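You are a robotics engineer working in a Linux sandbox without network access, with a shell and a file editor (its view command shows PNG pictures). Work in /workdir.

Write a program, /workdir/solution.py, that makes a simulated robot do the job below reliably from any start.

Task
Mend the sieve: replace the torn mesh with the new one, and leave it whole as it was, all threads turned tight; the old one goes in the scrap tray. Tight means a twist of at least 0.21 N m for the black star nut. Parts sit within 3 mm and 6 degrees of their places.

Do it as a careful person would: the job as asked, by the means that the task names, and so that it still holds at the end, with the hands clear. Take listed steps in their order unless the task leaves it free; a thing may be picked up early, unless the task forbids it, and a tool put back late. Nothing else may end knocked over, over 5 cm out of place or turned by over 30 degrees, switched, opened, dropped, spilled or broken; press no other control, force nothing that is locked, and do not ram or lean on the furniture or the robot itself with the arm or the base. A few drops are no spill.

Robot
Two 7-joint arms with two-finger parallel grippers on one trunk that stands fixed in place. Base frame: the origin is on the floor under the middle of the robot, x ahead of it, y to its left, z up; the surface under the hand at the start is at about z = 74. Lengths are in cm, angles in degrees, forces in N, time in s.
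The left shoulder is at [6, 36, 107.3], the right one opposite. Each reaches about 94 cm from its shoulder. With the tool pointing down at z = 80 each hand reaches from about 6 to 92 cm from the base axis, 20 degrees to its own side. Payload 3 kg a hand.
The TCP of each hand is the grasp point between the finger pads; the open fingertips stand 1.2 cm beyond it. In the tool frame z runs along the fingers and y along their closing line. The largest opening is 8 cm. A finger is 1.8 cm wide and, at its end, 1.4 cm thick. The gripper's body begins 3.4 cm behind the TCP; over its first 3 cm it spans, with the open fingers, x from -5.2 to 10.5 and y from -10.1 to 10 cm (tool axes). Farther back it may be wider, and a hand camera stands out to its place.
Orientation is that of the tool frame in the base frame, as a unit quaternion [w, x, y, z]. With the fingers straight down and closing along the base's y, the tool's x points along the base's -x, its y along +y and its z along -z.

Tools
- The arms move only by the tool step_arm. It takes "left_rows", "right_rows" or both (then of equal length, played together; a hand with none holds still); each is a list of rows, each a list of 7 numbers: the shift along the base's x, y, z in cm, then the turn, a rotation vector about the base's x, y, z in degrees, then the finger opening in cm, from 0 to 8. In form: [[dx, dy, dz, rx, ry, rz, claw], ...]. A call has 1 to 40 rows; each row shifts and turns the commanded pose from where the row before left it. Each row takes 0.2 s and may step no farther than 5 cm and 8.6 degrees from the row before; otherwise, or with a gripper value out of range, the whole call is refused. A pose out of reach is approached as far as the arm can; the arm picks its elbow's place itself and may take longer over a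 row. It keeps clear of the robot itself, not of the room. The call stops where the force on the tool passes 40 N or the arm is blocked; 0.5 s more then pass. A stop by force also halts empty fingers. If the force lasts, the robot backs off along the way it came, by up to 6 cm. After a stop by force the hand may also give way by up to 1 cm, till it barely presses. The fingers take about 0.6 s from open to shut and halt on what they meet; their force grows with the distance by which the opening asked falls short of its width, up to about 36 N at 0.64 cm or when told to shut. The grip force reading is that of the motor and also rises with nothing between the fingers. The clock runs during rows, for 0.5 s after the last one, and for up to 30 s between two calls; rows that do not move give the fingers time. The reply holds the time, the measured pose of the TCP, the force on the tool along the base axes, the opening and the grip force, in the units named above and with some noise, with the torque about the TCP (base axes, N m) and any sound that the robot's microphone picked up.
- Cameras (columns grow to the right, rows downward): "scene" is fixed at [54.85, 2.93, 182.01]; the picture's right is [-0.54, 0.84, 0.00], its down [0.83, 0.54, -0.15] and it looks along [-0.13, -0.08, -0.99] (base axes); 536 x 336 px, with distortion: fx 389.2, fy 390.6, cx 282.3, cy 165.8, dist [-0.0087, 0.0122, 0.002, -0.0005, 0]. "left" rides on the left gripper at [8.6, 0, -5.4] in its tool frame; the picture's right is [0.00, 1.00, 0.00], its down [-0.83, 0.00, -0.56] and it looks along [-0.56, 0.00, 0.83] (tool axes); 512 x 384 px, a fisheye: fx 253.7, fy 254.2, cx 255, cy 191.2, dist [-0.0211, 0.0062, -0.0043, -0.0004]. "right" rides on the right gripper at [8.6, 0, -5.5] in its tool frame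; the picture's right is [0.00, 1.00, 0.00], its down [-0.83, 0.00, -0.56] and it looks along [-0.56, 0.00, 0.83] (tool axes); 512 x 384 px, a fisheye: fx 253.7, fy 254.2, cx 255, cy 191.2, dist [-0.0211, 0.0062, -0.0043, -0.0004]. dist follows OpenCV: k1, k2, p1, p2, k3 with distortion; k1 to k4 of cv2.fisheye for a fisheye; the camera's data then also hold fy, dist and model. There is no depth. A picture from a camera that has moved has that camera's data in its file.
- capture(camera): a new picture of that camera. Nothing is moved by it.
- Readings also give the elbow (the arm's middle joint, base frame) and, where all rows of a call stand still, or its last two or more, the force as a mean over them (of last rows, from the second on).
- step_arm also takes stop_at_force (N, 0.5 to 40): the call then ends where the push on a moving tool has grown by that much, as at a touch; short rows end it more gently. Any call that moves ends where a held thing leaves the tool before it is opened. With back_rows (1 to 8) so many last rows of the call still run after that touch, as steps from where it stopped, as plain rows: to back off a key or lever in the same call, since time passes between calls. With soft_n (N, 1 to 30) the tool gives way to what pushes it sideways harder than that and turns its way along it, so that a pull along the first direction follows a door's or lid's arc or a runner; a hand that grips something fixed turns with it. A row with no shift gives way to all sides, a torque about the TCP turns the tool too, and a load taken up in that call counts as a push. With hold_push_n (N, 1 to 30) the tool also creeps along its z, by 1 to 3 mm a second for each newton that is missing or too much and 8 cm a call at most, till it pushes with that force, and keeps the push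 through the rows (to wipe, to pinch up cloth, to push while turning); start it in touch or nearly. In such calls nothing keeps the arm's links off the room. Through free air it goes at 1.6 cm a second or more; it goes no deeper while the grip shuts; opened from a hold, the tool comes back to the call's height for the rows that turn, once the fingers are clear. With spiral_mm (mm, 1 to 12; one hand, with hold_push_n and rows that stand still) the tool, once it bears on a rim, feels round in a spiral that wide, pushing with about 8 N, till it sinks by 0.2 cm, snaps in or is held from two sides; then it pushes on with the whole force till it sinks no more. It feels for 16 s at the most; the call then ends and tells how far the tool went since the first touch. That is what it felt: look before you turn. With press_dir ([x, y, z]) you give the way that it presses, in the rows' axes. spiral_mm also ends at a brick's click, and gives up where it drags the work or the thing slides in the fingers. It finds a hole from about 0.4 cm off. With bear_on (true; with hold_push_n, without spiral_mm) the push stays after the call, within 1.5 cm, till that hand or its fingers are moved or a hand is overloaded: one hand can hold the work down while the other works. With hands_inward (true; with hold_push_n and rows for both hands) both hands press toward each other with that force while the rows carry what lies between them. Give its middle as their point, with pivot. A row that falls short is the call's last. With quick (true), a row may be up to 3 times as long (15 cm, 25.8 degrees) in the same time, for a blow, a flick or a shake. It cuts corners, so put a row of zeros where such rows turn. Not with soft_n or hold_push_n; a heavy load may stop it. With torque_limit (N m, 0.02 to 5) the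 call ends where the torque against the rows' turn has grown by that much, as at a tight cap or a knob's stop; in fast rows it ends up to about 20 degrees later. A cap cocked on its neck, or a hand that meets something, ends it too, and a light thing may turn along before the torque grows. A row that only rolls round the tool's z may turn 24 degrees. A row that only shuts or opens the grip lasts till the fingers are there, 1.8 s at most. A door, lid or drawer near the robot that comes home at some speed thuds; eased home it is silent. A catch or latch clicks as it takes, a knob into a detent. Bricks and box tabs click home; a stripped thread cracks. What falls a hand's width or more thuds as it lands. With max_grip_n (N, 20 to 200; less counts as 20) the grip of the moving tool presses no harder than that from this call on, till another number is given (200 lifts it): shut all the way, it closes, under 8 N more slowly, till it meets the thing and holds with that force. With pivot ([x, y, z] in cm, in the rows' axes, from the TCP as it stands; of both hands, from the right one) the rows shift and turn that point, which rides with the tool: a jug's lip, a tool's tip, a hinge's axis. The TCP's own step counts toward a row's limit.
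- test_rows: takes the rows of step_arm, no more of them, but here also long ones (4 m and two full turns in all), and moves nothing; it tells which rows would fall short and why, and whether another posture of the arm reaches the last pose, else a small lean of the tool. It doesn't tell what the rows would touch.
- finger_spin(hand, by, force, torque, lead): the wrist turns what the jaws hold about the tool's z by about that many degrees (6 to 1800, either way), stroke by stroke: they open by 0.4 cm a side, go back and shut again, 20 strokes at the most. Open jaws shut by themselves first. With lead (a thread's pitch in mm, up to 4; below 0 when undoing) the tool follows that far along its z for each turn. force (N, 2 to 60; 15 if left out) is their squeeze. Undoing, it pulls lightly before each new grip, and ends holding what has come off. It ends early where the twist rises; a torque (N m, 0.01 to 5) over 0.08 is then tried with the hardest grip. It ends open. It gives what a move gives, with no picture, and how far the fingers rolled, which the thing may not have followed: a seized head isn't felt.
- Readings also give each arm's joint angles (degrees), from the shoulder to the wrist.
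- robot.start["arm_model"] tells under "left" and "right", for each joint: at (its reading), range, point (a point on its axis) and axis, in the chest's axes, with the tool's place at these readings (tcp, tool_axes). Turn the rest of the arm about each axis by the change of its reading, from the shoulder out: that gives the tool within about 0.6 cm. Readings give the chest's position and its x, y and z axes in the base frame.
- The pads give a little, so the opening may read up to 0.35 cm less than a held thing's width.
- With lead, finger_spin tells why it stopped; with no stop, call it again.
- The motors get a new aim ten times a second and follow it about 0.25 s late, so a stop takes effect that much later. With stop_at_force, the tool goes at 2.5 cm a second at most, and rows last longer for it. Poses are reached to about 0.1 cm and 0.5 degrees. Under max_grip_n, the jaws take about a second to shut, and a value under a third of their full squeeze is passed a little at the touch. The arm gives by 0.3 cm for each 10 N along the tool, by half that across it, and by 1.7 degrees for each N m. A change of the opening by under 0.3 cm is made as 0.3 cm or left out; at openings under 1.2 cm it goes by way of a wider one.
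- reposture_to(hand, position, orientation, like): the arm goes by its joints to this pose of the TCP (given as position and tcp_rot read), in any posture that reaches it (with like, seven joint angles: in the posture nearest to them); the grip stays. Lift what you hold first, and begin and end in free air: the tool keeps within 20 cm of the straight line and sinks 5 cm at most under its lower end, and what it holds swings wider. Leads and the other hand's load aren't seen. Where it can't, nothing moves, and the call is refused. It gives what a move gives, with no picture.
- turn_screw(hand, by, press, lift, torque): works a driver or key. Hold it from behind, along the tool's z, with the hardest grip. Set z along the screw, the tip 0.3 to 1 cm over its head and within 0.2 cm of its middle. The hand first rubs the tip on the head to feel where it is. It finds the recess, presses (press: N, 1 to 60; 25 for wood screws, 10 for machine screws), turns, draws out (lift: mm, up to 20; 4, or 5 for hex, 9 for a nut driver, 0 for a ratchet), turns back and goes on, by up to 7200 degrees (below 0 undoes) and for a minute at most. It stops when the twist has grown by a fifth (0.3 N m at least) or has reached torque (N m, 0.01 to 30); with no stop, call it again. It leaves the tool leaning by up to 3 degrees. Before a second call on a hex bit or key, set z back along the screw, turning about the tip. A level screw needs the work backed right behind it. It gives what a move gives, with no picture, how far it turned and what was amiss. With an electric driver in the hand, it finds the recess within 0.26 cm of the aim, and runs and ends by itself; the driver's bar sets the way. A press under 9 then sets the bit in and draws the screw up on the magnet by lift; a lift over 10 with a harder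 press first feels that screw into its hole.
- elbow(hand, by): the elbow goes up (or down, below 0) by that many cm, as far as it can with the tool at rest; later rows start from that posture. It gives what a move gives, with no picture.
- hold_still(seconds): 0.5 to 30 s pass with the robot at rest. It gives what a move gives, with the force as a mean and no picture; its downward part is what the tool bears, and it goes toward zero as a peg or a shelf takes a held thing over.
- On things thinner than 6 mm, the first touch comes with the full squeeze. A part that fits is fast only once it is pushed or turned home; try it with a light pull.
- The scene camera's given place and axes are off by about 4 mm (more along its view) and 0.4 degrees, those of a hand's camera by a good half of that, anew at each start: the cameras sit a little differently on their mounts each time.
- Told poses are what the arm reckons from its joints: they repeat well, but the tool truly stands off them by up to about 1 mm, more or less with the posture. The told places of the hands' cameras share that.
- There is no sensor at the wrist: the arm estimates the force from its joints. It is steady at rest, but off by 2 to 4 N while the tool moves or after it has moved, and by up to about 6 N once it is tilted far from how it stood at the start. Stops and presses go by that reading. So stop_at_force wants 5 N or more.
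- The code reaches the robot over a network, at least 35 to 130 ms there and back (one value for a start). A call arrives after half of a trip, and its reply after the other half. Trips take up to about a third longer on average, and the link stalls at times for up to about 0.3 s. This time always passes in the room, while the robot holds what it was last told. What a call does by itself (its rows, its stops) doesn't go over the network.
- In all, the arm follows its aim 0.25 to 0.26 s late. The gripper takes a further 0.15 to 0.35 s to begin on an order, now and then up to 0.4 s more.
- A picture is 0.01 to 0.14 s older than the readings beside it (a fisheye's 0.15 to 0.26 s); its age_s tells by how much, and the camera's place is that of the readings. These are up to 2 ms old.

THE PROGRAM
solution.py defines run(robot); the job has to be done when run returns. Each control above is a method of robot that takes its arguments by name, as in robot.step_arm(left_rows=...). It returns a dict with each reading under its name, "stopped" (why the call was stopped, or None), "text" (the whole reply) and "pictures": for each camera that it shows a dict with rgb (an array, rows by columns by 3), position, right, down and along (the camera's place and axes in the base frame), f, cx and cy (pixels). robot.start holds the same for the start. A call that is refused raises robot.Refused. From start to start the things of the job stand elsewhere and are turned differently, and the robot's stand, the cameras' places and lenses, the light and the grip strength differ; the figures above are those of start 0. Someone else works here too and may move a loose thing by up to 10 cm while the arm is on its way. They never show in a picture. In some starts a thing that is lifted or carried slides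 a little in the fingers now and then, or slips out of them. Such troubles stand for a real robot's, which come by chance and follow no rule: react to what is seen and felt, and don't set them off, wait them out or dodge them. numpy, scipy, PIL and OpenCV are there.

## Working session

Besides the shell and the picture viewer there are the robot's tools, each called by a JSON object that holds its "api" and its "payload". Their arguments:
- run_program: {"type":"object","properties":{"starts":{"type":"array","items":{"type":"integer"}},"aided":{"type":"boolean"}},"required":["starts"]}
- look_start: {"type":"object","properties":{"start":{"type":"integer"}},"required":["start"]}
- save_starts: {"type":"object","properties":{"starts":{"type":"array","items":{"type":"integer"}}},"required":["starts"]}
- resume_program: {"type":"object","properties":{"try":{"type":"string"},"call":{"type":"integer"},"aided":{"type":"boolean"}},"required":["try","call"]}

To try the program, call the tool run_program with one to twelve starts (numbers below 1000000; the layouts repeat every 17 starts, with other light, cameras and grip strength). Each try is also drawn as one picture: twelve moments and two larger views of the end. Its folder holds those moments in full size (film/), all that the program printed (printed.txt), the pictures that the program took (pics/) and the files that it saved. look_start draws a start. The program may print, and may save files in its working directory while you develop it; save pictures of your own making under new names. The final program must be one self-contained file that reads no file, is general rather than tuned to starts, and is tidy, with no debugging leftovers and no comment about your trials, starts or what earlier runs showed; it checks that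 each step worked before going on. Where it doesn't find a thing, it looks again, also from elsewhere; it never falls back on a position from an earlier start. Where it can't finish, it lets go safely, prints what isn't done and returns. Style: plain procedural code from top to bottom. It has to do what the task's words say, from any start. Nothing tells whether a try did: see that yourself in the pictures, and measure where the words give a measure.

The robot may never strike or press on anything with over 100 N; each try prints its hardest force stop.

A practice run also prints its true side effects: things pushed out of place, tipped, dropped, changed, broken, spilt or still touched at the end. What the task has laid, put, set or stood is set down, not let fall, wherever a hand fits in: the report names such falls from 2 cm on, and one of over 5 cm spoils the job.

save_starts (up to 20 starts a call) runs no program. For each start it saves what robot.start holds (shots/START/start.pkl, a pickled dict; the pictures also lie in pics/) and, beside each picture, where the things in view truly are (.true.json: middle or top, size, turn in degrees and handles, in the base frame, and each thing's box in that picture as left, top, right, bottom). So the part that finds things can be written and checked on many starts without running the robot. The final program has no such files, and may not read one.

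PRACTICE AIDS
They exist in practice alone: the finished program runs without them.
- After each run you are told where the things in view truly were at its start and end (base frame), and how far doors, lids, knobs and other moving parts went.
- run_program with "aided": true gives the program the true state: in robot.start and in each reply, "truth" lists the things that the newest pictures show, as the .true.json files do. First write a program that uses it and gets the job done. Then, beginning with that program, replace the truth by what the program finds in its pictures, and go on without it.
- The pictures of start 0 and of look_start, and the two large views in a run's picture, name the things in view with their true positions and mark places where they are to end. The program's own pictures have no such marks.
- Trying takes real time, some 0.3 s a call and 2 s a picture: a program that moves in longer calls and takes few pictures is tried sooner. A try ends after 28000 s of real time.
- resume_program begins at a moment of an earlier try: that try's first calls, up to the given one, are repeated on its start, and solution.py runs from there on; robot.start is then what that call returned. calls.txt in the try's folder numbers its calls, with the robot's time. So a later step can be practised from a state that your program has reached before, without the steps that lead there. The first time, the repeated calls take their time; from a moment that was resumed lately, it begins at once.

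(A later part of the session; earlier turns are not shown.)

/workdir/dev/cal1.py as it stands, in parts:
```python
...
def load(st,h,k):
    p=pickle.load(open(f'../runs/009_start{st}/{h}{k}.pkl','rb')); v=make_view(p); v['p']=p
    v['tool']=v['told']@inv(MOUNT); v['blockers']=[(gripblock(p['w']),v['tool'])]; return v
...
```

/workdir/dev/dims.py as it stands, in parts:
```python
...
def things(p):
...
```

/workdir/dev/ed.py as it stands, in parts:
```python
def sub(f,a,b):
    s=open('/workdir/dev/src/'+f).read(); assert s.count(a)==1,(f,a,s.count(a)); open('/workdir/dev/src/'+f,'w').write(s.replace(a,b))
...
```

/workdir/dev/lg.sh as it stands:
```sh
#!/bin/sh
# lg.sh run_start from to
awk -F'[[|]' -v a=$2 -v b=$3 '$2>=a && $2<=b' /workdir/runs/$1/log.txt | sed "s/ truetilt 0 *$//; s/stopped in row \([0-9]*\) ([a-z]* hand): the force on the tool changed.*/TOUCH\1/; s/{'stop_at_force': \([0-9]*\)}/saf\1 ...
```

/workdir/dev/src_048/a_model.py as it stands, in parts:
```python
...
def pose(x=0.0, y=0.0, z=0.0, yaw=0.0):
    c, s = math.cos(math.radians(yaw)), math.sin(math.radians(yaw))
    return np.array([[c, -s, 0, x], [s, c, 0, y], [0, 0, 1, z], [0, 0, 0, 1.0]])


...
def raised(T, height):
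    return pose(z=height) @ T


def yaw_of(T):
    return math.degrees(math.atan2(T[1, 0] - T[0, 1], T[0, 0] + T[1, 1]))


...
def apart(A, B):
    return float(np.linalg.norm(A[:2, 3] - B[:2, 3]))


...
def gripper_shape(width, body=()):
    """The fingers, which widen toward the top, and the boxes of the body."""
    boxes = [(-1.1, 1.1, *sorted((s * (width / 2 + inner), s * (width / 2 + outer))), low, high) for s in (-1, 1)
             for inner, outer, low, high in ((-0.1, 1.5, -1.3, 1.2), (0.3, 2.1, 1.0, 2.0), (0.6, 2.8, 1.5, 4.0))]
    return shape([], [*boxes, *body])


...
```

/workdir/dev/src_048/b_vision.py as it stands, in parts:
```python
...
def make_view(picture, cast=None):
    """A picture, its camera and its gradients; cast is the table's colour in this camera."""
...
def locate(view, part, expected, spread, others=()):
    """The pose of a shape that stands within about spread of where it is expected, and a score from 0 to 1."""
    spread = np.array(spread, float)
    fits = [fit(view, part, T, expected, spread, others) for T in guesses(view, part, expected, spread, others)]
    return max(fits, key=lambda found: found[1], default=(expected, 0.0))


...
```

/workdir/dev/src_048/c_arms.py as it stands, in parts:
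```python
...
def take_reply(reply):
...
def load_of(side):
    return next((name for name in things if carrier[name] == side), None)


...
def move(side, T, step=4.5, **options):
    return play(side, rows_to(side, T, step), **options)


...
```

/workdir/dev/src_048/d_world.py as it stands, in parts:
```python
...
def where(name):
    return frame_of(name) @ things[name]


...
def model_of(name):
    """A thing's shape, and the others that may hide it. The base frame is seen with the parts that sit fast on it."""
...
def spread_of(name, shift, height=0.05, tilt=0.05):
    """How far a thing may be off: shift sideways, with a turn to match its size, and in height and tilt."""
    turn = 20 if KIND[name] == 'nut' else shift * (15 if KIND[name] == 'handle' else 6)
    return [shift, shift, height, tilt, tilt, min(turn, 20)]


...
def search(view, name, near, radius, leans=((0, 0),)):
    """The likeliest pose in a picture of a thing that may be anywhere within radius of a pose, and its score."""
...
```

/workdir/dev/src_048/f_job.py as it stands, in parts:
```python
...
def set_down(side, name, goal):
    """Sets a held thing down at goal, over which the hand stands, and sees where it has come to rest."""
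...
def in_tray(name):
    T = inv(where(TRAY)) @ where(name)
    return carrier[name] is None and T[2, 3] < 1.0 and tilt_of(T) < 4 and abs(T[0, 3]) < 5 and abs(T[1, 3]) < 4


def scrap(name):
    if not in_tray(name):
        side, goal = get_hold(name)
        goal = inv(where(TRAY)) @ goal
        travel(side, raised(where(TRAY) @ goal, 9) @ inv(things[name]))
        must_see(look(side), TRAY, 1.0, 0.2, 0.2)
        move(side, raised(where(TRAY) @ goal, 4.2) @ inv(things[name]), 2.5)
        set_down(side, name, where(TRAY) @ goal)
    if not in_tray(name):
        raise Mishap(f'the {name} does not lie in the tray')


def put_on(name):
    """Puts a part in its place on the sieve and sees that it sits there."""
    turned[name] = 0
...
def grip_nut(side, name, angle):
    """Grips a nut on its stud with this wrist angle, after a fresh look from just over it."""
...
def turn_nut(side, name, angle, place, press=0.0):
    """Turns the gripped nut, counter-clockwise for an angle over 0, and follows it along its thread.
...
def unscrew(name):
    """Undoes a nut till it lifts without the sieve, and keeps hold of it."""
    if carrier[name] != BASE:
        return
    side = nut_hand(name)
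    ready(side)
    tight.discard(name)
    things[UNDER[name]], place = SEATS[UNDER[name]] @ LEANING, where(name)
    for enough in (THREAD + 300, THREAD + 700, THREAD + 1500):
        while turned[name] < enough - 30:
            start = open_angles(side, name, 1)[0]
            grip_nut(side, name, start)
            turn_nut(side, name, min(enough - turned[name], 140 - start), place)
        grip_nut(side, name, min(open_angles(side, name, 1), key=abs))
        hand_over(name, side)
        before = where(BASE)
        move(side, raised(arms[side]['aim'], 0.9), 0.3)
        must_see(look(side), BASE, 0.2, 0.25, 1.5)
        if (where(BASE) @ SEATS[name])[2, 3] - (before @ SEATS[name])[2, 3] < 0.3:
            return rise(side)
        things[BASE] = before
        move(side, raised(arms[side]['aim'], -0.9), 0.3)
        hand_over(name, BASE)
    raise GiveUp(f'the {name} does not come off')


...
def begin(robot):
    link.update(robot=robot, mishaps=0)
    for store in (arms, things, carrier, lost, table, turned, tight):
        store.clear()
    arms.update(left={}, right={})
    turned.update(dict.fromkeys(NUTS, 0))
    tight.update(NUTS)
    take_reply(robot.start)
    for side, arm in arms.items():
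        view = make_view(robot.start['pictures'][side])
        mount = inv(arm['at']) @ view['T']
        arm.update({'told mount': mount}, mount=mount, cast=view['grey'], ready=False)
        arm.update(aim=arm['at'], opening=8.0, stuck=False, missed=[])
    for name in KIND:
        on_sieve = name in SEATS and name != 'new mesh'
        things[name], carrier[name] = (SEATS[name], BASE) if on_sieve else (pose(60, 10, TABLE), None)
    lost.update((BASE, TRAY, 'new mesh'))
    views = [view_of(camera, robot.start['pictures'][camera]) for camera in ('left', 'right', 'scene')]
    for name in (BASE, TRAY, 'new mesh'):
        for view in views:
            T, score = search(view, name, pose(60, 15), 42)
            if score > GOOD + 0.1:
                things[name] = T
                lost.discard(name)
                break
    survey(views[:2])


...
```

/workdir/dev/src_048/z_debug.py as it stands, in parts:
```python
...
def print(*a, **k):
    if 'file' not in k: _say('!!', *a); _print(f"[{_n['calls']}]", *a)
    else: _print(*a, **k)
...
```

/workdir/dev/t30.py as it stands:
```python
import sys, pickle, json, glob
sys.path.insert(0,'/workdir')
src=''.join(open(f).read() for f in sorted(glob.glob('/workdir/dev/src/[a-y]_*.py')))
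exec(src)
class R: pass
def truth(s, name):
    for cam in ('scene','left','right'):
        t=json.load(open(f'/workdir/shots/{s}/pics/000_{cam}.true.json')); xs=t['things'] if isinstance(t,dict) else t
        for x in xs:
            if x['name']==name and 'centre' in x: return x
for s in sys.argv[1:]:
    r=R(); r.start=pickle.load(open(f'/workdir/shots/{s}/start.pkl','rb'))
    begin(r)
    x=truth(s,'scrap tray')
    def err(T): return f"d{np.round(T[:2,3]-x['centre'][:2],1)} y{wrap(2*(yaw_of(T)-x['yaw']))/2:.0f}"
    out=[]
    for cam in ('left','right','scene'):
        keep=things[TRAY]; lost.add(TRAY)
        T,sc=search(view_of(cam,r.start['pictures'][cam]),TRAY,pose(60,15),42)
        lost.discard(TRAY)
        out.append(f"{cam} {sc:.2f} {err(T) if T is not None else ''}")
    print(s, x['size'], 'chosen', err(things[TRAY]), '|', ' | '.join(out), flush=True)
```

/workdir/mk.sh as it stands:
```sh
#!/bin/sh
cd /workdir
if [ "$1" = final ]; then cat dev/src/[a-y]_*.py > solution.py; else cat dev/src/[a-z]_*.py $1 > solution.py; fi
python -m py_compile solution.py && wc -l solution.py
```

```bash
cd /workdir; cat dev/o1.txt dev/o2.txt | grep base;  cat dev/o1.txt dev/o2.txt | grep mesh; cat dev/t28.py | head -30; cat runs/048_start1057/pics/293_left.json; uptime
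```

```text
1057 base frame | left 0.75 d[-0.2 -0.1] z-0.4 y0 | right 0.70 d[-0.1  0. ] z-0.2 y1 | scene 0.77 d[-0. -0.] z-0.2 y0
1048 base frame | left 0.64 d[-0.1 -0.2] z0.2 y0 | right 0.69 d[-0.2 -0.1] z0.1 y1 | scene 0.75 d[ 0.4 -1. ] z0.0 y1
1054 base frame | left 0.66 d[-0.1 -0. ] z-0.0 y-0 | right 0.68 d[-0.2  0.2] z0.0 y0 | scene 0.75 d[-0.3  0.1] z-0.2 y0
1055 base frame | left 0.68 d[-0.3 -0.3] z0.3 y-0 | right 0.71 d[0.  0.1] z-0.5 y0 | scene 0.74 d[ 1. -0.] z-0.2 y1
1040 base frame | left 0.71 d[ 0.3 -0.1] z-0.8 y0 | right 0.63 d[-0.5 -0.1] z-0.2 y1 | scene 0.75 d[-0.1 -0.4] z-0.0 y0
1041 base frame | left 0.63 d[-0.2 -0.3] z-0.2 y-0 | right 0.65 d[-0.  -0.2] z-0.3 y-0 | scene 0.80 d[-0.5  0.6] z-0.1 y0
1045 base frame | left 0.69 d[-0.2 -0.1] z-0.2 y0 | right 0.56 d[0.4 0.2] z-0.5 y-0 | scene 0.73 d[-0.6 -0.3] z-0.4 y-0
1052 base frame | left 0.75 d[ 0.1 -0. ] z-0.5 y-0 | right 0.59 d[0.2 0.1] z-0.2 y-0 | scene 0.68 d[ 1.3 -0.6] z-0.2 y-1
1053 base frame | left 0.72 d[ 0.2 -0.5] z-0.4 y-0 | right 0.59 d[-0.1 -0.1] z-0.2 y-0 | scene 0.69 d[0.4 1.1] z0.4 y-0
1056 base frame | left 0.71 d[ 0.4 -0.5] z-0.2 y-0 | right 0.71 d[ 0.3 -0.2] z-0.5 y-0 | scene 0.82 d[-0.3 -0. ] z0.1 y-0
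1058 base frame | left 0.67 d[-0.4 -0.4] z0.2 y-0 | right 0.62 d[ 0.1 -0.1] z-0.7 y-0 | scene 0.81 d[-0.7 -0.9] z-0.1 y-0
0 base frame | left 0.65 d[ 0.5 -0.3] z-0.2 y-0 | right 0.66 d[ 0.1 -0.1] z-0.6 y-0 | scene 0.80 d[ 0.1 -0.9] z-0.0 y0
1 base frame | left 0.75 d[ 0.5 -0.4] z-0.5 y1 | right 0.62 d[-0.5 -0. ] z-0.2 y0 | scene 0.75 d[-0.5  0. ] z-0.1 y1
2 base frame | left 0.70 d[-0.1 -0.5] z0.2 y-0 | right 0.63 d[-0.5 -0.2] z-0.2 y0 | scene 0.78 d[0.5 0.4] z-0.0 y-0
3 base frame | left 0.73 d[-0.2 -0.3] z-0.2 y0 | right 0.67 d[0.4 0.3] z-0.1 y0 | scene 0.83 d[-0.3  0.7] z-0.1 y0
4 base frame | left 0.67 d[-0.3 -0.3] z-0.1 y-0 | right 0.72 d[ 0.2 -0.6] z-0.3 y-0 | scene 0.70 d[-1.2  0.1] z-0.2 y-0
5 base frame | left 0.69 d[-0.1 -0.1] z0.1 y-0 | right 0.63 d[-0.1 -0.2] z-0.4 y-1 | scene 0.67 d[0.5 0. ] z-0.3 y-1
6 base frame | left 0.74 d[-0.  -0.1] z-0.1 y-1 | right 0.66 d[ 0.2 -0.1] z-0.5 y-0 | scene 0.82 d[-0.2  0.1] z-0.0 y-1
7 base frame | left 0.69 d[-0.  -0.1] z-0.4 y0 | right 0.61 d[-0.2 -0.3] z-0.4 y1 | scene 0.74 d[ 0.1 -0.5] z-0.1 y1
8 base frame | left 0.69 d[-0.  0.] z-0.1 y-0 | right 0.67 d[-0.1  0.1] z-0.4 y-0 | scene 0.81 d[0.4 0.6] z-0.1 y0
9 base frame | left 0.72 d[ 0.  -0.2] z0.1 y0 | right 0.62 d[ 0.2 -0. ] z-0.6 y0 | scene 0.80 d[-0.8 -0.5] z-0.0 y0
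10 base frame | left 0.72 d[0.3 0. ] z-0.8 y-0 | right 0.70 d[0.3 0. ] z0.1 y-0 | scene 0.71 d[-0.2 -0.4] z-0.2 y-0
11 base frame | left 0.65 d[0.4 0.1] z-0.7 y0 | right 0.72 d[-0.3 -0.2] z-0.1 y1 | scene 0.77 d[0.3 0. ] z0.2 y1
1057 new mesh | left 0.77 d[-0.1 -0.1] z-0.7 y-0 | right 0.45 d[ -1.9 -64. ] z3.4 y-12 | scene 0.44 d[1.  1.9] z0.6 y88
1048 new mesh | left 0.75 d[-0.1  0.1] z0.0 y-0 | right 0.47 d[  3.1 -71.5] z-0.4 y72 | scene 0.76 d[ 0.1 -1. ] z-0.5 y1
1054 new mesh | left 0.81 d[-0.2  0.1] z-0.1 y0 | right 0.47 d[  0.4 -63.3] z-0.3 y76 | scene 0.65 d[-0.6 -0.2] z-0.1 y-1
1055 new mesh | left 0.64 d[0.3 0.2] z-0.3 y-1 | right 0.42 d[-10.6 -59.8] z2.9 y-43 | scene 0.79 d[ 0.9 -0.3] z-0.3 y-0
1040 new mesh | left 0.67 d[ 0.2 -0.1] z-0.9 y1 | right 0.45 d[ -3.7 -64.7] z3.6 y-13 | scene 0.73 d[ 0.  -0.2] z-0.4 y-0
1041 new mesh | left 0.55 d[-0.3 -0. ] z-0.3 y0 | right 0.50 d[ -3.1 -51. ] z3.7 y-43 | scene 0.48 d[ -9.7 -35.2] z-0.1 y42
1045 new mesh | left 0.78 d[-0.8 -0.3] z-0.1 y0 | right 0.50 d[ -1.8 -71.8] z1.3 y9 | scene 0.78 d[-0.5 -0.4] z-0.5 y1
1052 new mesh | left 0.68 d[-0.3 -0.1] z-0.1 y-1 | right 0.43 d[-10.  -65.1] z3.9 y-65 | scene 0.82 d[ 1.4 -0.4] z-0.5 y0
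1053 new mesh | left 0.77 d[ 0.2 -0.4] z-0.6 y0 | right 0.44 d[  5.3 -67.6] z3.2 y33 | scene 0.47 d[  4.8 -64.6] z3.2 y34
1056 new mesh | left 0.72 d[ 0.1 -0.5] z-0.2 y-0 | right 0.45 d[  0.7 -57.1] z3.5 y-22 | scene 0.78 d[-0.3  0.7] z-0.4 y-0
1058 new mesh | left 0.70 d[-0.4 -0.2] z0.0 y0 | right 0.44 d[ -3.  -51.7] z3.8 y-44 | scene 0.52 d[-23.1 -60.4] z-0.6 y-49
0 new mesh | left 0.73 d[ 0.3 -0.3] z-0.2 y0 | right 0.43 d[ -4.3 -55.8] z3.1 y-17 | scene 0.54 d[-26.1 -51.9] z-0.5 y73
1 new mesh | left 0.67 d[ 0.3 -0.5] z-0.6 y-0 | right 0.44 d[ -9.4 -58.9] z1.3 y-42 | scene 0.75 d[-1.   0.5] z-0.7 y1
2 new mesh | left 0.69 d[ 0.2 -0.4] z-0.3 y0 | right 0.44 d[ -5.3 -64.8] z3.3 y-20 | scene 0.79 d[0.6 0.2] z0.7 y-0
3 new mesh | left 0.71 d[-0.2 -0.3] z-0.2 y-0 | right 0.46 d[ -2.  -64.9] z3.7 y-14 | scene 0.70 d[-0.3  0.7] z0.3 y0
4 new mesh | left 0.74 d[-0.3 -0.1] z-0.2 y0 | right 0.57 d[13.5 -6.3] z0.1 y-41 | scene 0.67 d[-0.9 -0.1] z1.0 y0
5 new mesh | left 0.75 d[-0.2  0. ] z-0.2 y1 | right 0.51 d[  5.6 -64. ] z4.2 y65 | scene 0.74 d[ 0.7 -0.1] z-0.4 y0
6 new mesh | left 0.77 d[-0.2  0.2] z-0.1 y1 | right 0.45 d[ -3.2 -61.9] z3.8 y-82 | scene 0.80 d[-0.3  0.5] z-0.4 y0
7 new mesh | left 0.69 d[-0.2  0. ] z-0.4 y0 | right 0.50 d[ -3.2 -72.1] z4.0 y74 | scene 0.79 d[-0.6 -0.2] z-0.5 y1
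8 new mesh | left 0.71 d[-0.4 -0.1] z-0.1 y0 | right 0.46 d[ -2.7 -62.2] z4.2 y6 | scene 0.80 d[0.1 0.4] z-0.2 y1
9 new mesh | left 0.74 d[ 0.  -0.1] z-0.1 y-0 | right 0.53 d[ -7.8 -71.9] z3.2 y53 | scene 0.60 d[-0.7 -0.4] z-0.2 y-0
10 new mesh | left 0.70 d[ 0.3 -0. ] z-0.8 y-0 | right 0.48 d[ -3.7 -53. ] z2.7 y41 | scene 0.77 d[-0.1 -0.1] z-0.4 y-0
exec(open('/workdir/dev/lib.py').read())
load_state('/workdir/runs/039_start1021/state%04d.pkl'%[int(l[1:l.index('|')]) for l in open('/workdir/runs/039_start1021/log.txt') if 'STEP take_off second handle' in l][0])
f='/workdir/runs/045_start1038/pics/230_left.png'
p=json.load(open(f[:-4]+'.json')); p['rgb']=cv2.imread(f)[:,:,::-1].copy()
v=make_view(p); arm=arms['left']; print(arm['told mount'][:3,3])
arm['at']=v['T']@inv(arm['told mount']); print(arm['at'][:3,3],yaw_of(arm['at']))
v.update(side='left',blockers=[(gripper_shape(4.86),arm['at'])])
things[BASE]=pose(58.3,12.3,74,69)
name='second handle'; carrier[name]='left'; things[name]=inv(GRIPS['handle'][0][0])
print(where(name)[:3,3],yaw_of(where(name)))
T0=things[name].copy()
try: print(see_load(v,name))
except Mishap as e: print(e)
print(gap(T0,things[name]), lowest('handle',where(name)))
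items=[(SHAPES['handle'],where(name))]
things[name]=T0
hand,(part,hiders)=arm['at'],model_of(name); pivot=pose(*inv(T0)[:3,3]); part,held=joined([(part,inv(pivot))]),where(name)@pivot
best=(0,None)
for a in (-45,-30,-15,0,15,30,45):
  for dz in (0.4,1.0):
    t=time.time(); T,s=locate(v,part,hand@pose(z=-dz)@tipped(a)@inv(hand)@held,[0.5,0.15,0.5,3,7,2],hiders)
    print(a,dz,round(s,2),gap(held,T),lowest('handle',T@inv(pivot)),round(time.time()-t,2))
    if s>best[0]: best=(s,T@inv(pivot))
cv2.imwrite('/workdir/view/a.png',np.hstack([draw(p['rgb'],v,items,3,(130,150,390,340)),draw(p['rgb'],v,[(SHAPES['handle'],best[1])],3,(130,150,390,340))]))
{"position": [47.17, -13.03, 92.1], "right": [-0.3238, 0.946, -0.0079], "down": [0.781, 0.2721, 0.5622], "along": [0.534, 0.1759, -0.827], "f": 253.7, "cx": 255.0, "cy": 191.2, "fy": 254.2, "dist": [-0.0211, 0.0062, -0.0043, -0.0004], "model": "fisheye", "age_s": 0.202} 19:13:58 up 20:59,  0 users,  load average: 2.66, 2.46, 1.75
```

```bash
cd /workdir && kill -- -$(cat /tmp/bash_jobs.1000/c0dc24c8e431/pid) 2>/dev/null; cat > dev/t32.py <<'E'
exec(open('/workdir/dev/t30.py').read().split('for s in sys.argv')[0])
def pic(run, n):
    f=f'/workdir/runs/{run}/pics/{n:03d}_left.png'
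    p=json.load(open(f[:-4]+'.json')); p['rgb']=cv2.imread(f)[:,:,::-1].copy(); return p
s0=pickle.load(open('/workdir/shots/1057/start.pkl','rb')); take=None
arms.update(left={},right={}); take_reply(s0)
v0=make_view(s0['pictures']['left']); mount=inv(arms['left']['at'])@v0['T']
for n in (293,295,302):
    v=make_view(pic('048_start1057',n), v0['grey']); arm=arms['left']; arm['at']=v['T']@inv(mount)
    v.update(side='left',blockers=[(gripper_shape(0.3),arm['at'])])
    things.clear(); carrier.clear(); lost.clear()
    things[TRAY]=pose(56.1,-16.1,74,19); carrier[TRAY]=None
    g=min(GRIPS['mesh'][0], key=lambda g: apart(arm['at']@inv(g), things[TRAY]))
    things['torn mesh']=inv(g); carrier['torn mesh']='left'
    part,hiders=model_of(TRAY); t=time.time()
    T,sc=locate(v,part,things[TRAY],spread_of(TRAY,1.0,0.2,0.2),hiders)
    Rv,b=search(v,TRAY,T,12)
    T2,sc2=locate(v,part,pose(59.7,-17.8,74,-70),spread_of(TRAY,1.0,0.2,0.2),hiders)
    print(n,'wrong',T[:2,3].round(1),round(yaw_of(T)),round(sc,2),'rival',Rv[:2,3].round(1),round(yaw_of(Rv)),round(b,2),'true',round(sc2,2),round(time.time()-t,1))
E
OMP_NUM_THREADS=1 timeout 100 python dev/t32.py
```

```text
293 wrong [ 56.2 -16.4] 19 0.77 rival [ 59.5 -17.9] 109 0.86 true 0.86 0.9
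295 wrong [ 56.2 -16.4] 19 0.7 rival [ 61.1 -14.8] 19 0.79 true 0.84 1.0
302 wrong [ 56.2 -16.4] 19 0.77 rival [ 59.8 -17.8] 109 0.79 true 0.81 0.6
```

```bash
cd /workdir && python - <<'E'
exec(open('dev/ed.py').read())
sub('f_job.py', """            grip_nut(side, name, start)
            turn_nut(side, name, min(enough""", """            grip_nut(side, name, start)
            if turned[name] > THREAD - 600:     # at the end of its thread a nut binds unless it is pulled lightly
                move(side, raised(arms[side]['aim'], 0.2))
            turn_nut(side, name, min(enough""")
sub('f_job.py', """        for view in views:
            T, score = search(view, name, pose(60, 15), 42)
""", """        for some in (views[:2], views[2:]):     # the hands' cameras are the nearer ones
            T, score = max((search(view, name, pose(60, 15), 42) for view in some), key=score_of)
""")
sub('f_job.py', """        set_down(side, name, where(TRAY) @ goal)
    if not in_tray(name):
""", """        try:
            set_down(side, name, where(TRAY) @ goal)
        finally:
            if load_of(side):       # it may have met the rim
                lost.add(TRAY)
    if not in_tray(name):
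""")
E
cat > dev/xs.py <<'E'
_att = attempt
class _Done(BaseException): pass
def attempt(step, *a):
    r = _att(step, *a)
    if (step.__name__, *a) == ('take_off', 'second nut'): raise _Done
    return r
_run2 = run
def run(robot):
    try: _run2(robot)
    except _Done: _print('done', _p(where(TRAY)))
E
./mk.sh dev/xs.py
```

```text
1780 solution.py
```

{"api": "run_program", "payload": {"starts": [1057,1054,1048], "aided": true}}

```text
start 1057: the program ran to its end; ended at 327 s after 171 calls; force stops 0; side effects: none; picture: runs/053_start1057/film.png
truly, at the start (base frame, cm): sieve base frame middle [62.5, 15.4, 78.6], turned -63.0 degrees; new mesh middle [59.7, 51.1, 76.4], turned -148.0 degrees; sieve clamp frame middle [62.5, 15.4, 78.9], turned -63.0 degrees; green sieve handle middle [57.1, 25.8, 81.3], turned 117.0 degrees; green sieve handle middle [67.9, 5.1, 81.3], turned -63.0 degrees; black star nut middle [57.8, 24.4, 82.1], turned -63.0 degrees; black star nut middle [67.1, 6.5, 82.1], turned -63.0 degrees; torn mesh middle [62.5, 15.4, 77.5], turned -63.0 degrees; scrap tray top [59.7, -17.8, 74.4], turned -70.0 degrees; scrap tray middle [59.7, -17.8, 75.7], turned -70.0 degrees; mesh board middle [63.8, 52.9, 75.1], turned -82.0 degrees
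truly, at the end (base frame, cm): sieve base frame middle [62.6, 15.4, 78.6], turned -63.0 degrees; new mesh middle [59.7, 51.1, 76.4], turned -148.0 degrees; sieve clamp frame middle [62.7, 15.5, 78.9], turned -63.0 degrees; green sieve handle middle [57.2, 25.9, 81.4], turned 119.0 degrees; green sieve handle middle [68.1, 5.0, 81.3], turned -63.0 degrees; black star nut middle [45.9, 2.0, 74.8], turned -160.0 degrees; black star nut middle [48.0, -4.1, 74.8], turned -137.0 degrees; torn mesh middle [62.5, 15.4, 77.5], turned -63.0 degrees; scrap tray top [59.7, -17.8, 74.4], turned -70.0 degrees; scrap tray middle [59.7, -17.8, 75.7], turned -70.0 degrees
done (59.63 -18.01 73.69 y109.8 t0.1)

start 1054: the program ran to its end; ended at 340 s after 181 calls; force stops 0; side effects: none; picture: runs/053_start1054/film.png
truly, at the start (base frame, cm): sieve base frame middle [64.5, 6.7, 78.6], turned -91.0 degrees; new mesh middle [51.5, 35.4, 76.4], turned -163.0 degrees; sieve clamp frame middle [64.5, 6.7, 78.9], turned -91.0 degrees; green sieve handle middle [64.8, 18.4, 81.3], turned 89.0 degrees; green sieve handle middle [64.3, -5.0, 81.3], turned -91.0 degrees; black star nut middle [64.8, 16.8, 82.1], turned -91.0 degrees; black star nut middle [64.3, -3.4, 82.1], turned -91.0 degrees; torn mesh middle [64.5, 6.7, 77.5], turned -91.0 degrees; scrap tray top [48.0, -24.1, 74.4], turned -89.0 degrees; scrap tray middle [48.0, -24.1, 75.7], turned -89.0 degrees; mesh board middle [54.9, 46.5, 75.1], turned -74.0 degrees
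truly, at the end (base frame, cm): sieve base frame middle [64.6, 6.9, 78.6], turned -90.0 degrees; new mesh middle [51.5, 35.4, 76.4], turned -163.0 degrees; sieve clamp frame middle [64.6, 6.9, 78.9], turned -90.0 degrees; green sieve handle middle [64.6, 18.7, 81.4], turned 90.0 degrees; green sieve handle middle [64.6, -4.9, 81.3], turned -90.0 degrees; black star nut middle [77.0, 32.1, 74.8], turned -153.0 degrees; black star nut middle [33.9, -9.9, 74.8], turned -104.0 degrees; torn mesh middle [64.5, 7.0, 77.5], turned -90.0 degrees; scrap tray top [48.0, -24.1, 74.4], turned -89.0 degrees; scrap tray middle [48.0, -24.1, 75.7], turned -89.0 degrees
done (47.76 -24.21 74.12 y91.9 t0.0)

start 1048: the program ran to its end; ended at 328 s after 174 calls; force stops 0; side effects: none; picture: runs/053_start1048/film.png
truly, at the start (base frame, cm): sieve base frame middle [56.1, 18.3, 78.6], turned -69.0 degrees; new mesh middle [52.1, 58.6, 76.4], turned -161.0 degrees; sieve clamp frame middle [56.1, 18.3, 78.9], turned -69.0 degrees; green sieve handle middle [51.8, 29.2, 81.3], turned 111.0 degrees; green sieve handle middle [60.4, 7.4, 81.3], turned -69.0 degrees; black star nut middle [52.4, 27.7, 82.1], turned -69.0 degrees; black star nut middle [59.8, 8.9, 82.1], turned -69.0 degrees; torn mesh middle [56.1, 18.3, 77.5], turned -69.0 degrees; scrap tray top [52.3, -16.5, 74.4], turned -89.0 degrees; scrap tray middle [52.3, -16.5, 75.7], turned -89.0 degrees; mesh board middle [51.8, 52.7, 75.1], turned -84.0 degrees
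truly, at the end (base frame, cm): sieve base frame middle [55.8, 18.3, 78.6], turned -66.0 degrees; new mesh middle [52.1, 58.6, 76.4], turned -161.0 degrees; sieve clamp frame middle [55.8, 18.3, 78.9], turned -66.0 degrees; green sieve handle middle [51.0, 29.1, 81.4], turned 114.0 degrees; green sieve handle middle [60.5, 7.5, 81.3], turned -67.0 degrees; black star nut middle [38.9, 4.2, 74.8], turned -124.0 degrees; black star nut middle [36.2, -2.9, 74.8], turned -133.0 degrees; torn mesh middle [55.7, 18.2, 77.5], turned -66.0 degrees; scrap tray top [52.3, -16.5, 74.4], turned -89.0 degrees; scrap tray middle [52.3, -16.5, 75.7], turned -89.0 degrees
done (52.18 -16.85 74.14 y91.4 t0.0)
```

```bash
cd /workdir; sh dev/lg.sh 053_start1057 54 100 190; echo; sh dev/lg.sh 053_start1048 0 180 190 | grep -E "see base|STEP|!!" | awk '{print}' | cut -c1-130
```

```text
[54|123s] step l n10 [57.85 24.52 83.44] aim (57.89 24.51 83.32 y82.5 t0.0) F[-0.7 0.9 0.3] w2.7 j3 -43.7 
[55|127s] step l n13 [57.88 24.53 85.26] aim (57.89 24.51 85.18 y-102.5 t0.0) F[0.4 -0.2 -0.1] w4.0 j3 -14.2 
[56|127s] see base [0.85] (62.56 15.53 74.00 y117.3 t0.0) err [ 0.06 -0.07 0. ] y0.3
[56|127s] see first nut [0.69] (57.93 24.53 81.85 y151.3 t0.0) err [0.03 0.03 0.05] y1.3
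[57|129s] step l n4 [57.94 24.49 83.39] aim (57.97 24.51 83.32 y-102.5 t0.0) F[1.0 0.0 0.7] w4.0 j3 -13.3 saf7 
[58|130s] step l n1 [57.89 24.52 83.38] aim (57.97 24.51 83.32 y-102.5 t0.0) F[-0.3 0.3 0.3] w2.7 j3 -13.2 
[59|133s] step l n10 [57.83 24.5 83.45] aim (57.91 24.47 83.38 y82.5 t0.0) F[-1.0 1.4 0.5] w2.7 j3 -46.8 
[60|137s] step l n13 [57.81 24.51 85.44] aim (57.91 24.47 85.27 y-102.5 t0.0) F[-0.1 0.5 1.4] w4.0 j3 -18.0 
[61|137s] see base [0.86] (62.56 15.51 74.01 y117.5 t0.0) err [0.06 0.01 0.01] y-0.5
[61|137s] see first nut [0.68] (57.89 24.49 81.93 y-30.7 t0.1) err [-0.01 -0.01 0.03] y0.3
[62|139s] step l n4 [57.91 24.46 83.37] aim (57.99 24.44 83.39 y-102.5 t0.0) F[-0.4 -0.9 1.1] w4.0 j3 -16.8 saf7 
[63|140s] step l n1 [57.89 24.48 83.37] aim (57.99 24.44 83.39 y-102.5 t0.0) F[-1.1 -0.2 1.6] w2.72 j3 -16.8 
[64|141s] step l n1 [57.91 24.45 83.41] aim (57.99 24.44 83.59 y-102.5 t0.0) F[-1.2 0.7 -2.2] w2.72 j3 -16.8 
[65|144s] step l n10 [57.93 24.39 83.63] aim (57.95 24.42 83.57 y82.5 t0.0) F[1.7 0.7 -5.0] w2.72 j3 -48.8 
[66|148s] step l n13 [57.9 24.46 85.48] aim (57.95 24.42 85.34 y-102.6 t0.0) F[-0.6 -0.1 0.4] w4.02 j3 -19.0 
[67|148s] see base [0.85] (62.64 15.45 74.00 y117.4 t0.0) err [ 0.04 -0.05 -0. ] y-0.6
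[67|148s] see first nut [0.72] (57.99 24.44 81.98 y150.5 t0.1) err [0.09 0.04 0.08] y0.5
[68|150s] step l n4 [57.93 24.45 83.5] aim (58.01 24.42 83.42 y-102.5 t0.0) F[0.3 0.1 0.3] w4.02 j3 -17.7 saf7 
[69|151s] step l n1 [57.93 24.46 83.5] aim (58.01 24.42 83.42 y-102.5 t0.0) F[0.4 0.6 0.2] w2.7 j3 -17.6 
[70|152s] step l n1 [57.92 24.46 83.53] aim (58.01 24.42 83.62 y-102.5 t0.0) F[0.4 0.0 -3.6] w2.7 j3 -17.7 
[71|154s] step l n10 [57.89 24.45 83.71] aim (57.92 24.43 83.68 y82.5 t0.0) F[-0.9 0.2 -4.3] w2.7 j3 -50.8 
[72|159s] step l n13 [57.9 24.44 85.45] aim (57.92 24.43 85.35 y-102.6 t0.0) F[-0.2 -0.5 -0.7] w4.0 j3 -21.4 
[73|159s] see base [0.86] (62.63 15.47 74.00 y117.6 t0.0) err [ 0.03 -0.03 -0. ] y-0.4
[73|159s] see first nut [0.68] (57.94 24.44 82.03 y-27.5 t0.0) err [0.04 0.04 0.03] y1.5
[74|161s] step l n4 [57.89 24.43 83.6] aim (58.00 24.42 83.47 y-102.5 t0.0) F[0.5 1.3 0.4] w4.0 j3 -20.1 saf7 
[75|162s] step l n1 [57.88 24.44 83.61] aim (57.99 24.42 83.50 y-102.5 t0.0) F[0.0 1.4 0.6] w2.77 j3 -20.1 
[76|163s] step l n1 [57.92 24.44 83.67] aim (57.98 24.42 83.71 y-102.5 t0.0) F[-0.3 2.9 -3.5] w2.77 j3 -20.2 
[77|166s] step l n10 [57.91 24.5 83.91] aim (57.91 24.43 83.77 y82.5 t0.0) F[0.0 -0.1 0.5] w2.7 j3 -52.5 
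[78|169s] step l n13 [57.79 24.4 85.45] aim (57.91 24.43 85.35 y-102.6 t0.0) F[0.1 0.3 1.1] w4.0 j3 -23.4 
[79|169s] see base [0.85] (62.60 15.54 73.98 y117.6 t0.0) err [ 0. 0.04 -0.02] y-0.4
[79|169s] see first nut [0.67] (57.94 24.47 82.05 y150.2 t0.1) err [ 0.04 -0.03 0.05] y0.2
[80|171s] step l n4 [58.0 24.49 83.62] aim (58.02 24.46 83.51 y-102.5 t0.0) F[-0.2 -0.9 1.1] w4.0 j3 -22.0 saf7 
[81|173s] step l n1 [57.96 24.49 83.6] aim (58.02 24.46 83.52 y-102.5 t0.0) F[-0.9 -0.4 0.6] w2.72 j3 -21.8 
[82|174s] step l n1 [57.96 24.51 83.79] aim (58.02 24.46 83.72 y-102.5 t0.0) F[-0.2 -0.3 0.3] w2.72 j3 -21.9 
[83|176s] step l n10 [57.85 24.46 83.92] aim (57.96 24.46 83.78 y82.5 t0.0) F[-0.2 -0.2 1.0] w2.72 j3 -54.2 
[84|180s] step l n13 [57.84 24.43 85.4] aim (57.95 24.46 85.33 y-102.5 t0.0) F[0.5 -1.2 -0.4] w4.02 j3 -24.8 
[85|180s] see base [0.85] (62.64 15.50 73.98 y117.5 t0.0) err [ 0.04 0. -0.02] y-0.5
[85|180s] see first nut [0.7] (57.98 24.46 82.02 y-29.6 t0.0) err [ 0.08 -0.04 0.02] y0.4
[86|182s] step l n4 [58.04 24.46 83.68] aim (58.09 24.45 83.52 y-102.5 t0.0) F[0.2 0.3 0.8] w4.02 j3 -23.3 saf7 
[87|183s] step l n1 [58.02 24.45 83.56] aim (58.09 24.45 83.58 y-102.5 t0.0) F[0.2 0.0 0.3] w2.72 j3 -23.2 
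[88|184s] step l n1 [58.05 24.43 83.8] aim (58.09 24.45 83.78 y-102.5 t0.0) F[-0.1 -0.1 -0.3] w2.72 j3 -23.4 
[89|186s] step l n7 [57.97 24.47 83.82] aim (58.00 24.46 83.80 y-48.0 t0.0) F[0.1 -0.5 1.0] w2.72 j3 -33.1 
[90|188s] step l n6 [57.95 24.44 85.3] aim (58.00 24.46 85.33 y-57.5 t0.0) F[0.9 0.6 0.2] w4.02 j3 -32.5 
[91|188s] see base [0.73] (62.68 15.48 73.97 y117.3 t0.0) err [-0.02 -0.02 -0.03] y0.3
[91|188s] see first nut [0.74] (58.12 24.48 82.00 y20.5 t0.1) err [ 0.02 -0.02 0. ] y-0.5
[92|190s] step l n4 [58.12 24.49 83.53] aim (58.16 24.47 83.53 y-57.5 t0.0) F[0.4 0.3 0.6] w4.02 j3 -30.5 saf7 
[93|191s] step l n1 [58.12 24.52 83.54] aim (58.16 24.47 83.53 y-57.5 t0.0) F[0.2 0.8 0.7] w2.83 j3 -30.5 
[94|193s] step l n4 [58.11 24.5 84.44] aim (58.16 24.47 84.43 y-57.5 t0.0) F[0.3 0.2 -0.4] w2.83 j3 -31.3 
[95|193s] see base [0.72] (62.73 15.54 73.97 y116.9 t0.3) err [ 0.05 0.03 -0.03] y-0.1
[96|194s] step l n2 [58.08 24.53 86.05] aim (58.16 24.47 86.04 y-57.5 t0.0) F[0.1 -0.4 -1.1] w2.83 j3 -32.7 
[96|194s] STEP take_off first nut
[97|198s] step l n12 [45.93 2.05 86.06] aim (46.00 2.04 86.04 y-57.5 t0.0) F[-0.3 1.4 0.3] w2.83 j3 -27.0 
[98|199s] step l n2 [45.89 2.1 80.54] aim (46.00 2.04 80.54 y-57.5 t0.0) F[-0.8 0.3 0.4] w2.83 j3 -21.6 
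[99|199s] load first nut [0.82 0.84] (0.06 0.10 -1.50 y78.0 t0.1) err [ 0.09 0.01 -0.06] y0.4
[100|201s] step l n2 [45.79 2.07 76.58] aim (45.89 2.00 76.50 y-57.5 t0.1) F[-0.4 0.7 -0.7] w2.83 j3 -18.7 

[0|0s] STEP look_round
[5|30s] see base [0.75] (56.12 18.11 74.31 y111.7 t0.3) err [ 0.04 -0.19 0.31] y0.7
[8|34s] see base [0.8] (55.91 18.29 74.26 y111.6 t0.1) err [-0.2 -0.01 0.26] y0.6
[11|39s] see base [0.73] (56.21 18.45 74.30 y111.6 t0.2) err [0.09 0.14 0.3 ] y0.6
[11|39s] STEP unscrew first nut
[14|44s] see base [0.71] (56.10 18.27 74.01 y111.6 t0.0) err [-0.01 -0.03 0.01] y0.6
[16|45s] see base [0.77] (56.14 18.26 74.01 y111.6 t0.0) err [ 0.04 -0.04 0.01] y0.6
[21|55s] see base [0.76] (56.13 18.22 74.04 y111.8 t0.0) err [ 0.03 -0.08 0.04] y-0.2
[26|65s] see base [0.83] (56.03 18.25 74.01 y111.7 t0.0) err [ 0.03 -0.05 0.01] y-0.3
[31|75s] see base [0.78] (56.12 18.24 73.97 y112.0 t0.0) err [ 0.02 -0.06 -0.03] y-0.0
[36|86s] see base [0.81] (56.13 18.07 74.01 y112.6 t0.0) err [ 0.02 -0.03 0.01] y0.6
[41|96s] see base [0.81] (56.18 18.10 74.01 y112.3 t0.0) err [ 0.08 -0.1 0.01] y0.3
[46|106s] see base [0.83] (56.16 18.10 74.01 y112.5 t0.0) err [ 0.06 -0.09 0.01] y0.5
[51|116s] see base [0.82] (56.22 17.97 74.01 y112.6 t0.0) err [ 0.02 -0.03 0.01] y-0.4
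[56|126s] see base [0.83] (56.22 18.05 74.02 y112.8 t0.0) err [ 0.02 -0.05 0.02] y-0.2
[61|135s] see base [0.8] (56.20 18.12 74.02 y112.7 t0.0) err [ 0. -0.08 0.02] y-0.3
[67|146s] see base [0.8] (56.27 18.31 74.00 y112.4 t0.0) err [ 0.07 0.01 -0. ] y0.4
[73|157s] see base [0.79] (56.31 18.25 74.03 y112.6 t0.0) err [ 0.11 -0.05 0.03] y0.6
[79|168s] see base [0.81] (56.25 18.18 74.00 y112.9 t0.0) err [ 0.05 -0.02 -0. ] y-0.1
[90|183s] see base [0.71] (56.20 18.16 73.98 y113.0 t0.0) err [-0. -0.04 -0.02] y0.0
[92|185s] see base [0.72] (56.22 18.09 74.01 y113.1 t0.0) err [ 0.02 -0.11 0.01] y0.1
[96|190s] see base [0.76] (56.21 18.18 73.96 y113.2 t0.4) err [ 0.02 -0.05 -0.04] y0.2
[97|191s] STEP take_off first nut
[105|202s] STEP unscrew second nut
[111|212s] see base [0.72] (56.14 18.21 73.98 y113.1 t0.0) err [-0.06 0.01 -0.02] y0.1
[113|213s] see base [0.69] (56.10 18.22 73.99 y113.1 t0.0) err [-0.1 0.02 -0.01] y0.1
[118|224s] see base [0.69] (56.04 18.20 74.01 y113.1 t0.0) err [-0.06 0. 0.01] y0.1
[123|235s] see base [0.69] (55.95 18.12 74.00 y113.3 t0.0) err [-0.05 -0.08 0. ] y0.3
[128|246s] see base [0.69] (55.99 18.11 73.99 y113.9 t0.0) err [-0.11 0.01 -0.01] y-0.1
[133|256s] see base [0.71] (55.93 18.13 74.00 y113.9 t0.0) err [-0.07 0.03 0. ] y-0.1
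[138|267s] see base [0.7] (55.84 18.09 73.99 y113.9 t0.0) err [-0.06 -0.01 -0.01] y-0.1
[143|278s] see base [0.72] (55.91 18.03 74.00 y114.3 t0.0) err [-0.09 -0.07 -0. ] y0.3
[149|290s] see base [0.72] (55.85 17.94 73.99 y114.2 t0.0) err [-0.05 -0.06 -0.01] y0.2
[155|301s] see base [0.71] (55.77 18.08 74.02 y114.1 t0.0) err [-0.03 -0.02 0.02] y0.1
[161|311s] see base [0.83] (55.74 18.21 74.01 y114.0 t0.0) err [ 0.04 -0.09 0.01] y0.0
[165|316s] see base [0.83] (55.75 18.23 74.03 y114.1 t0.0) err [-0.05 -0.07 0.03] y0.1
[166|317s] STEP take_off second nut
```

```bash
cd /workdir && ./mk.sh final && awk 'length>120' solution.py | wc -l && grep -n -i "debug\|open(\|truth\|imwrite" solution.py; cp solution.py dev/final_054.py; rm -rf dev/src_054; cp -r dev/src dev/src_054; diff dev/final_048.py solution.py
```

```text
1702 solution.py
0
1388c1388,1392
<         set_down(side, name, where(TRAY) @ goal)
---
>         try:
>             set_down(side, name, where(TRAY) @ goal)
>         finally:
>             if load_of(side):       # it may have met the rim
>                 lost.add(TRAY)
1529a1534,1535
>             if turned[name] > THREAD - 600:     # at the end of its thread a nut binds unless it is pulled lightly
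>                 move(side, raised(arms[side]['aim'], 0.2))
1634,1635c1640,1641
<         for view in views:
<             T, score = search(view, name, pose(60, 15), 42)
---
>         for some in (views[:2], views[2:]):     # the hands' cameras are the nearer ones
>             T, score = max((search(view, name, pose(60, 15), 42) for view in some), key=score_of)
```

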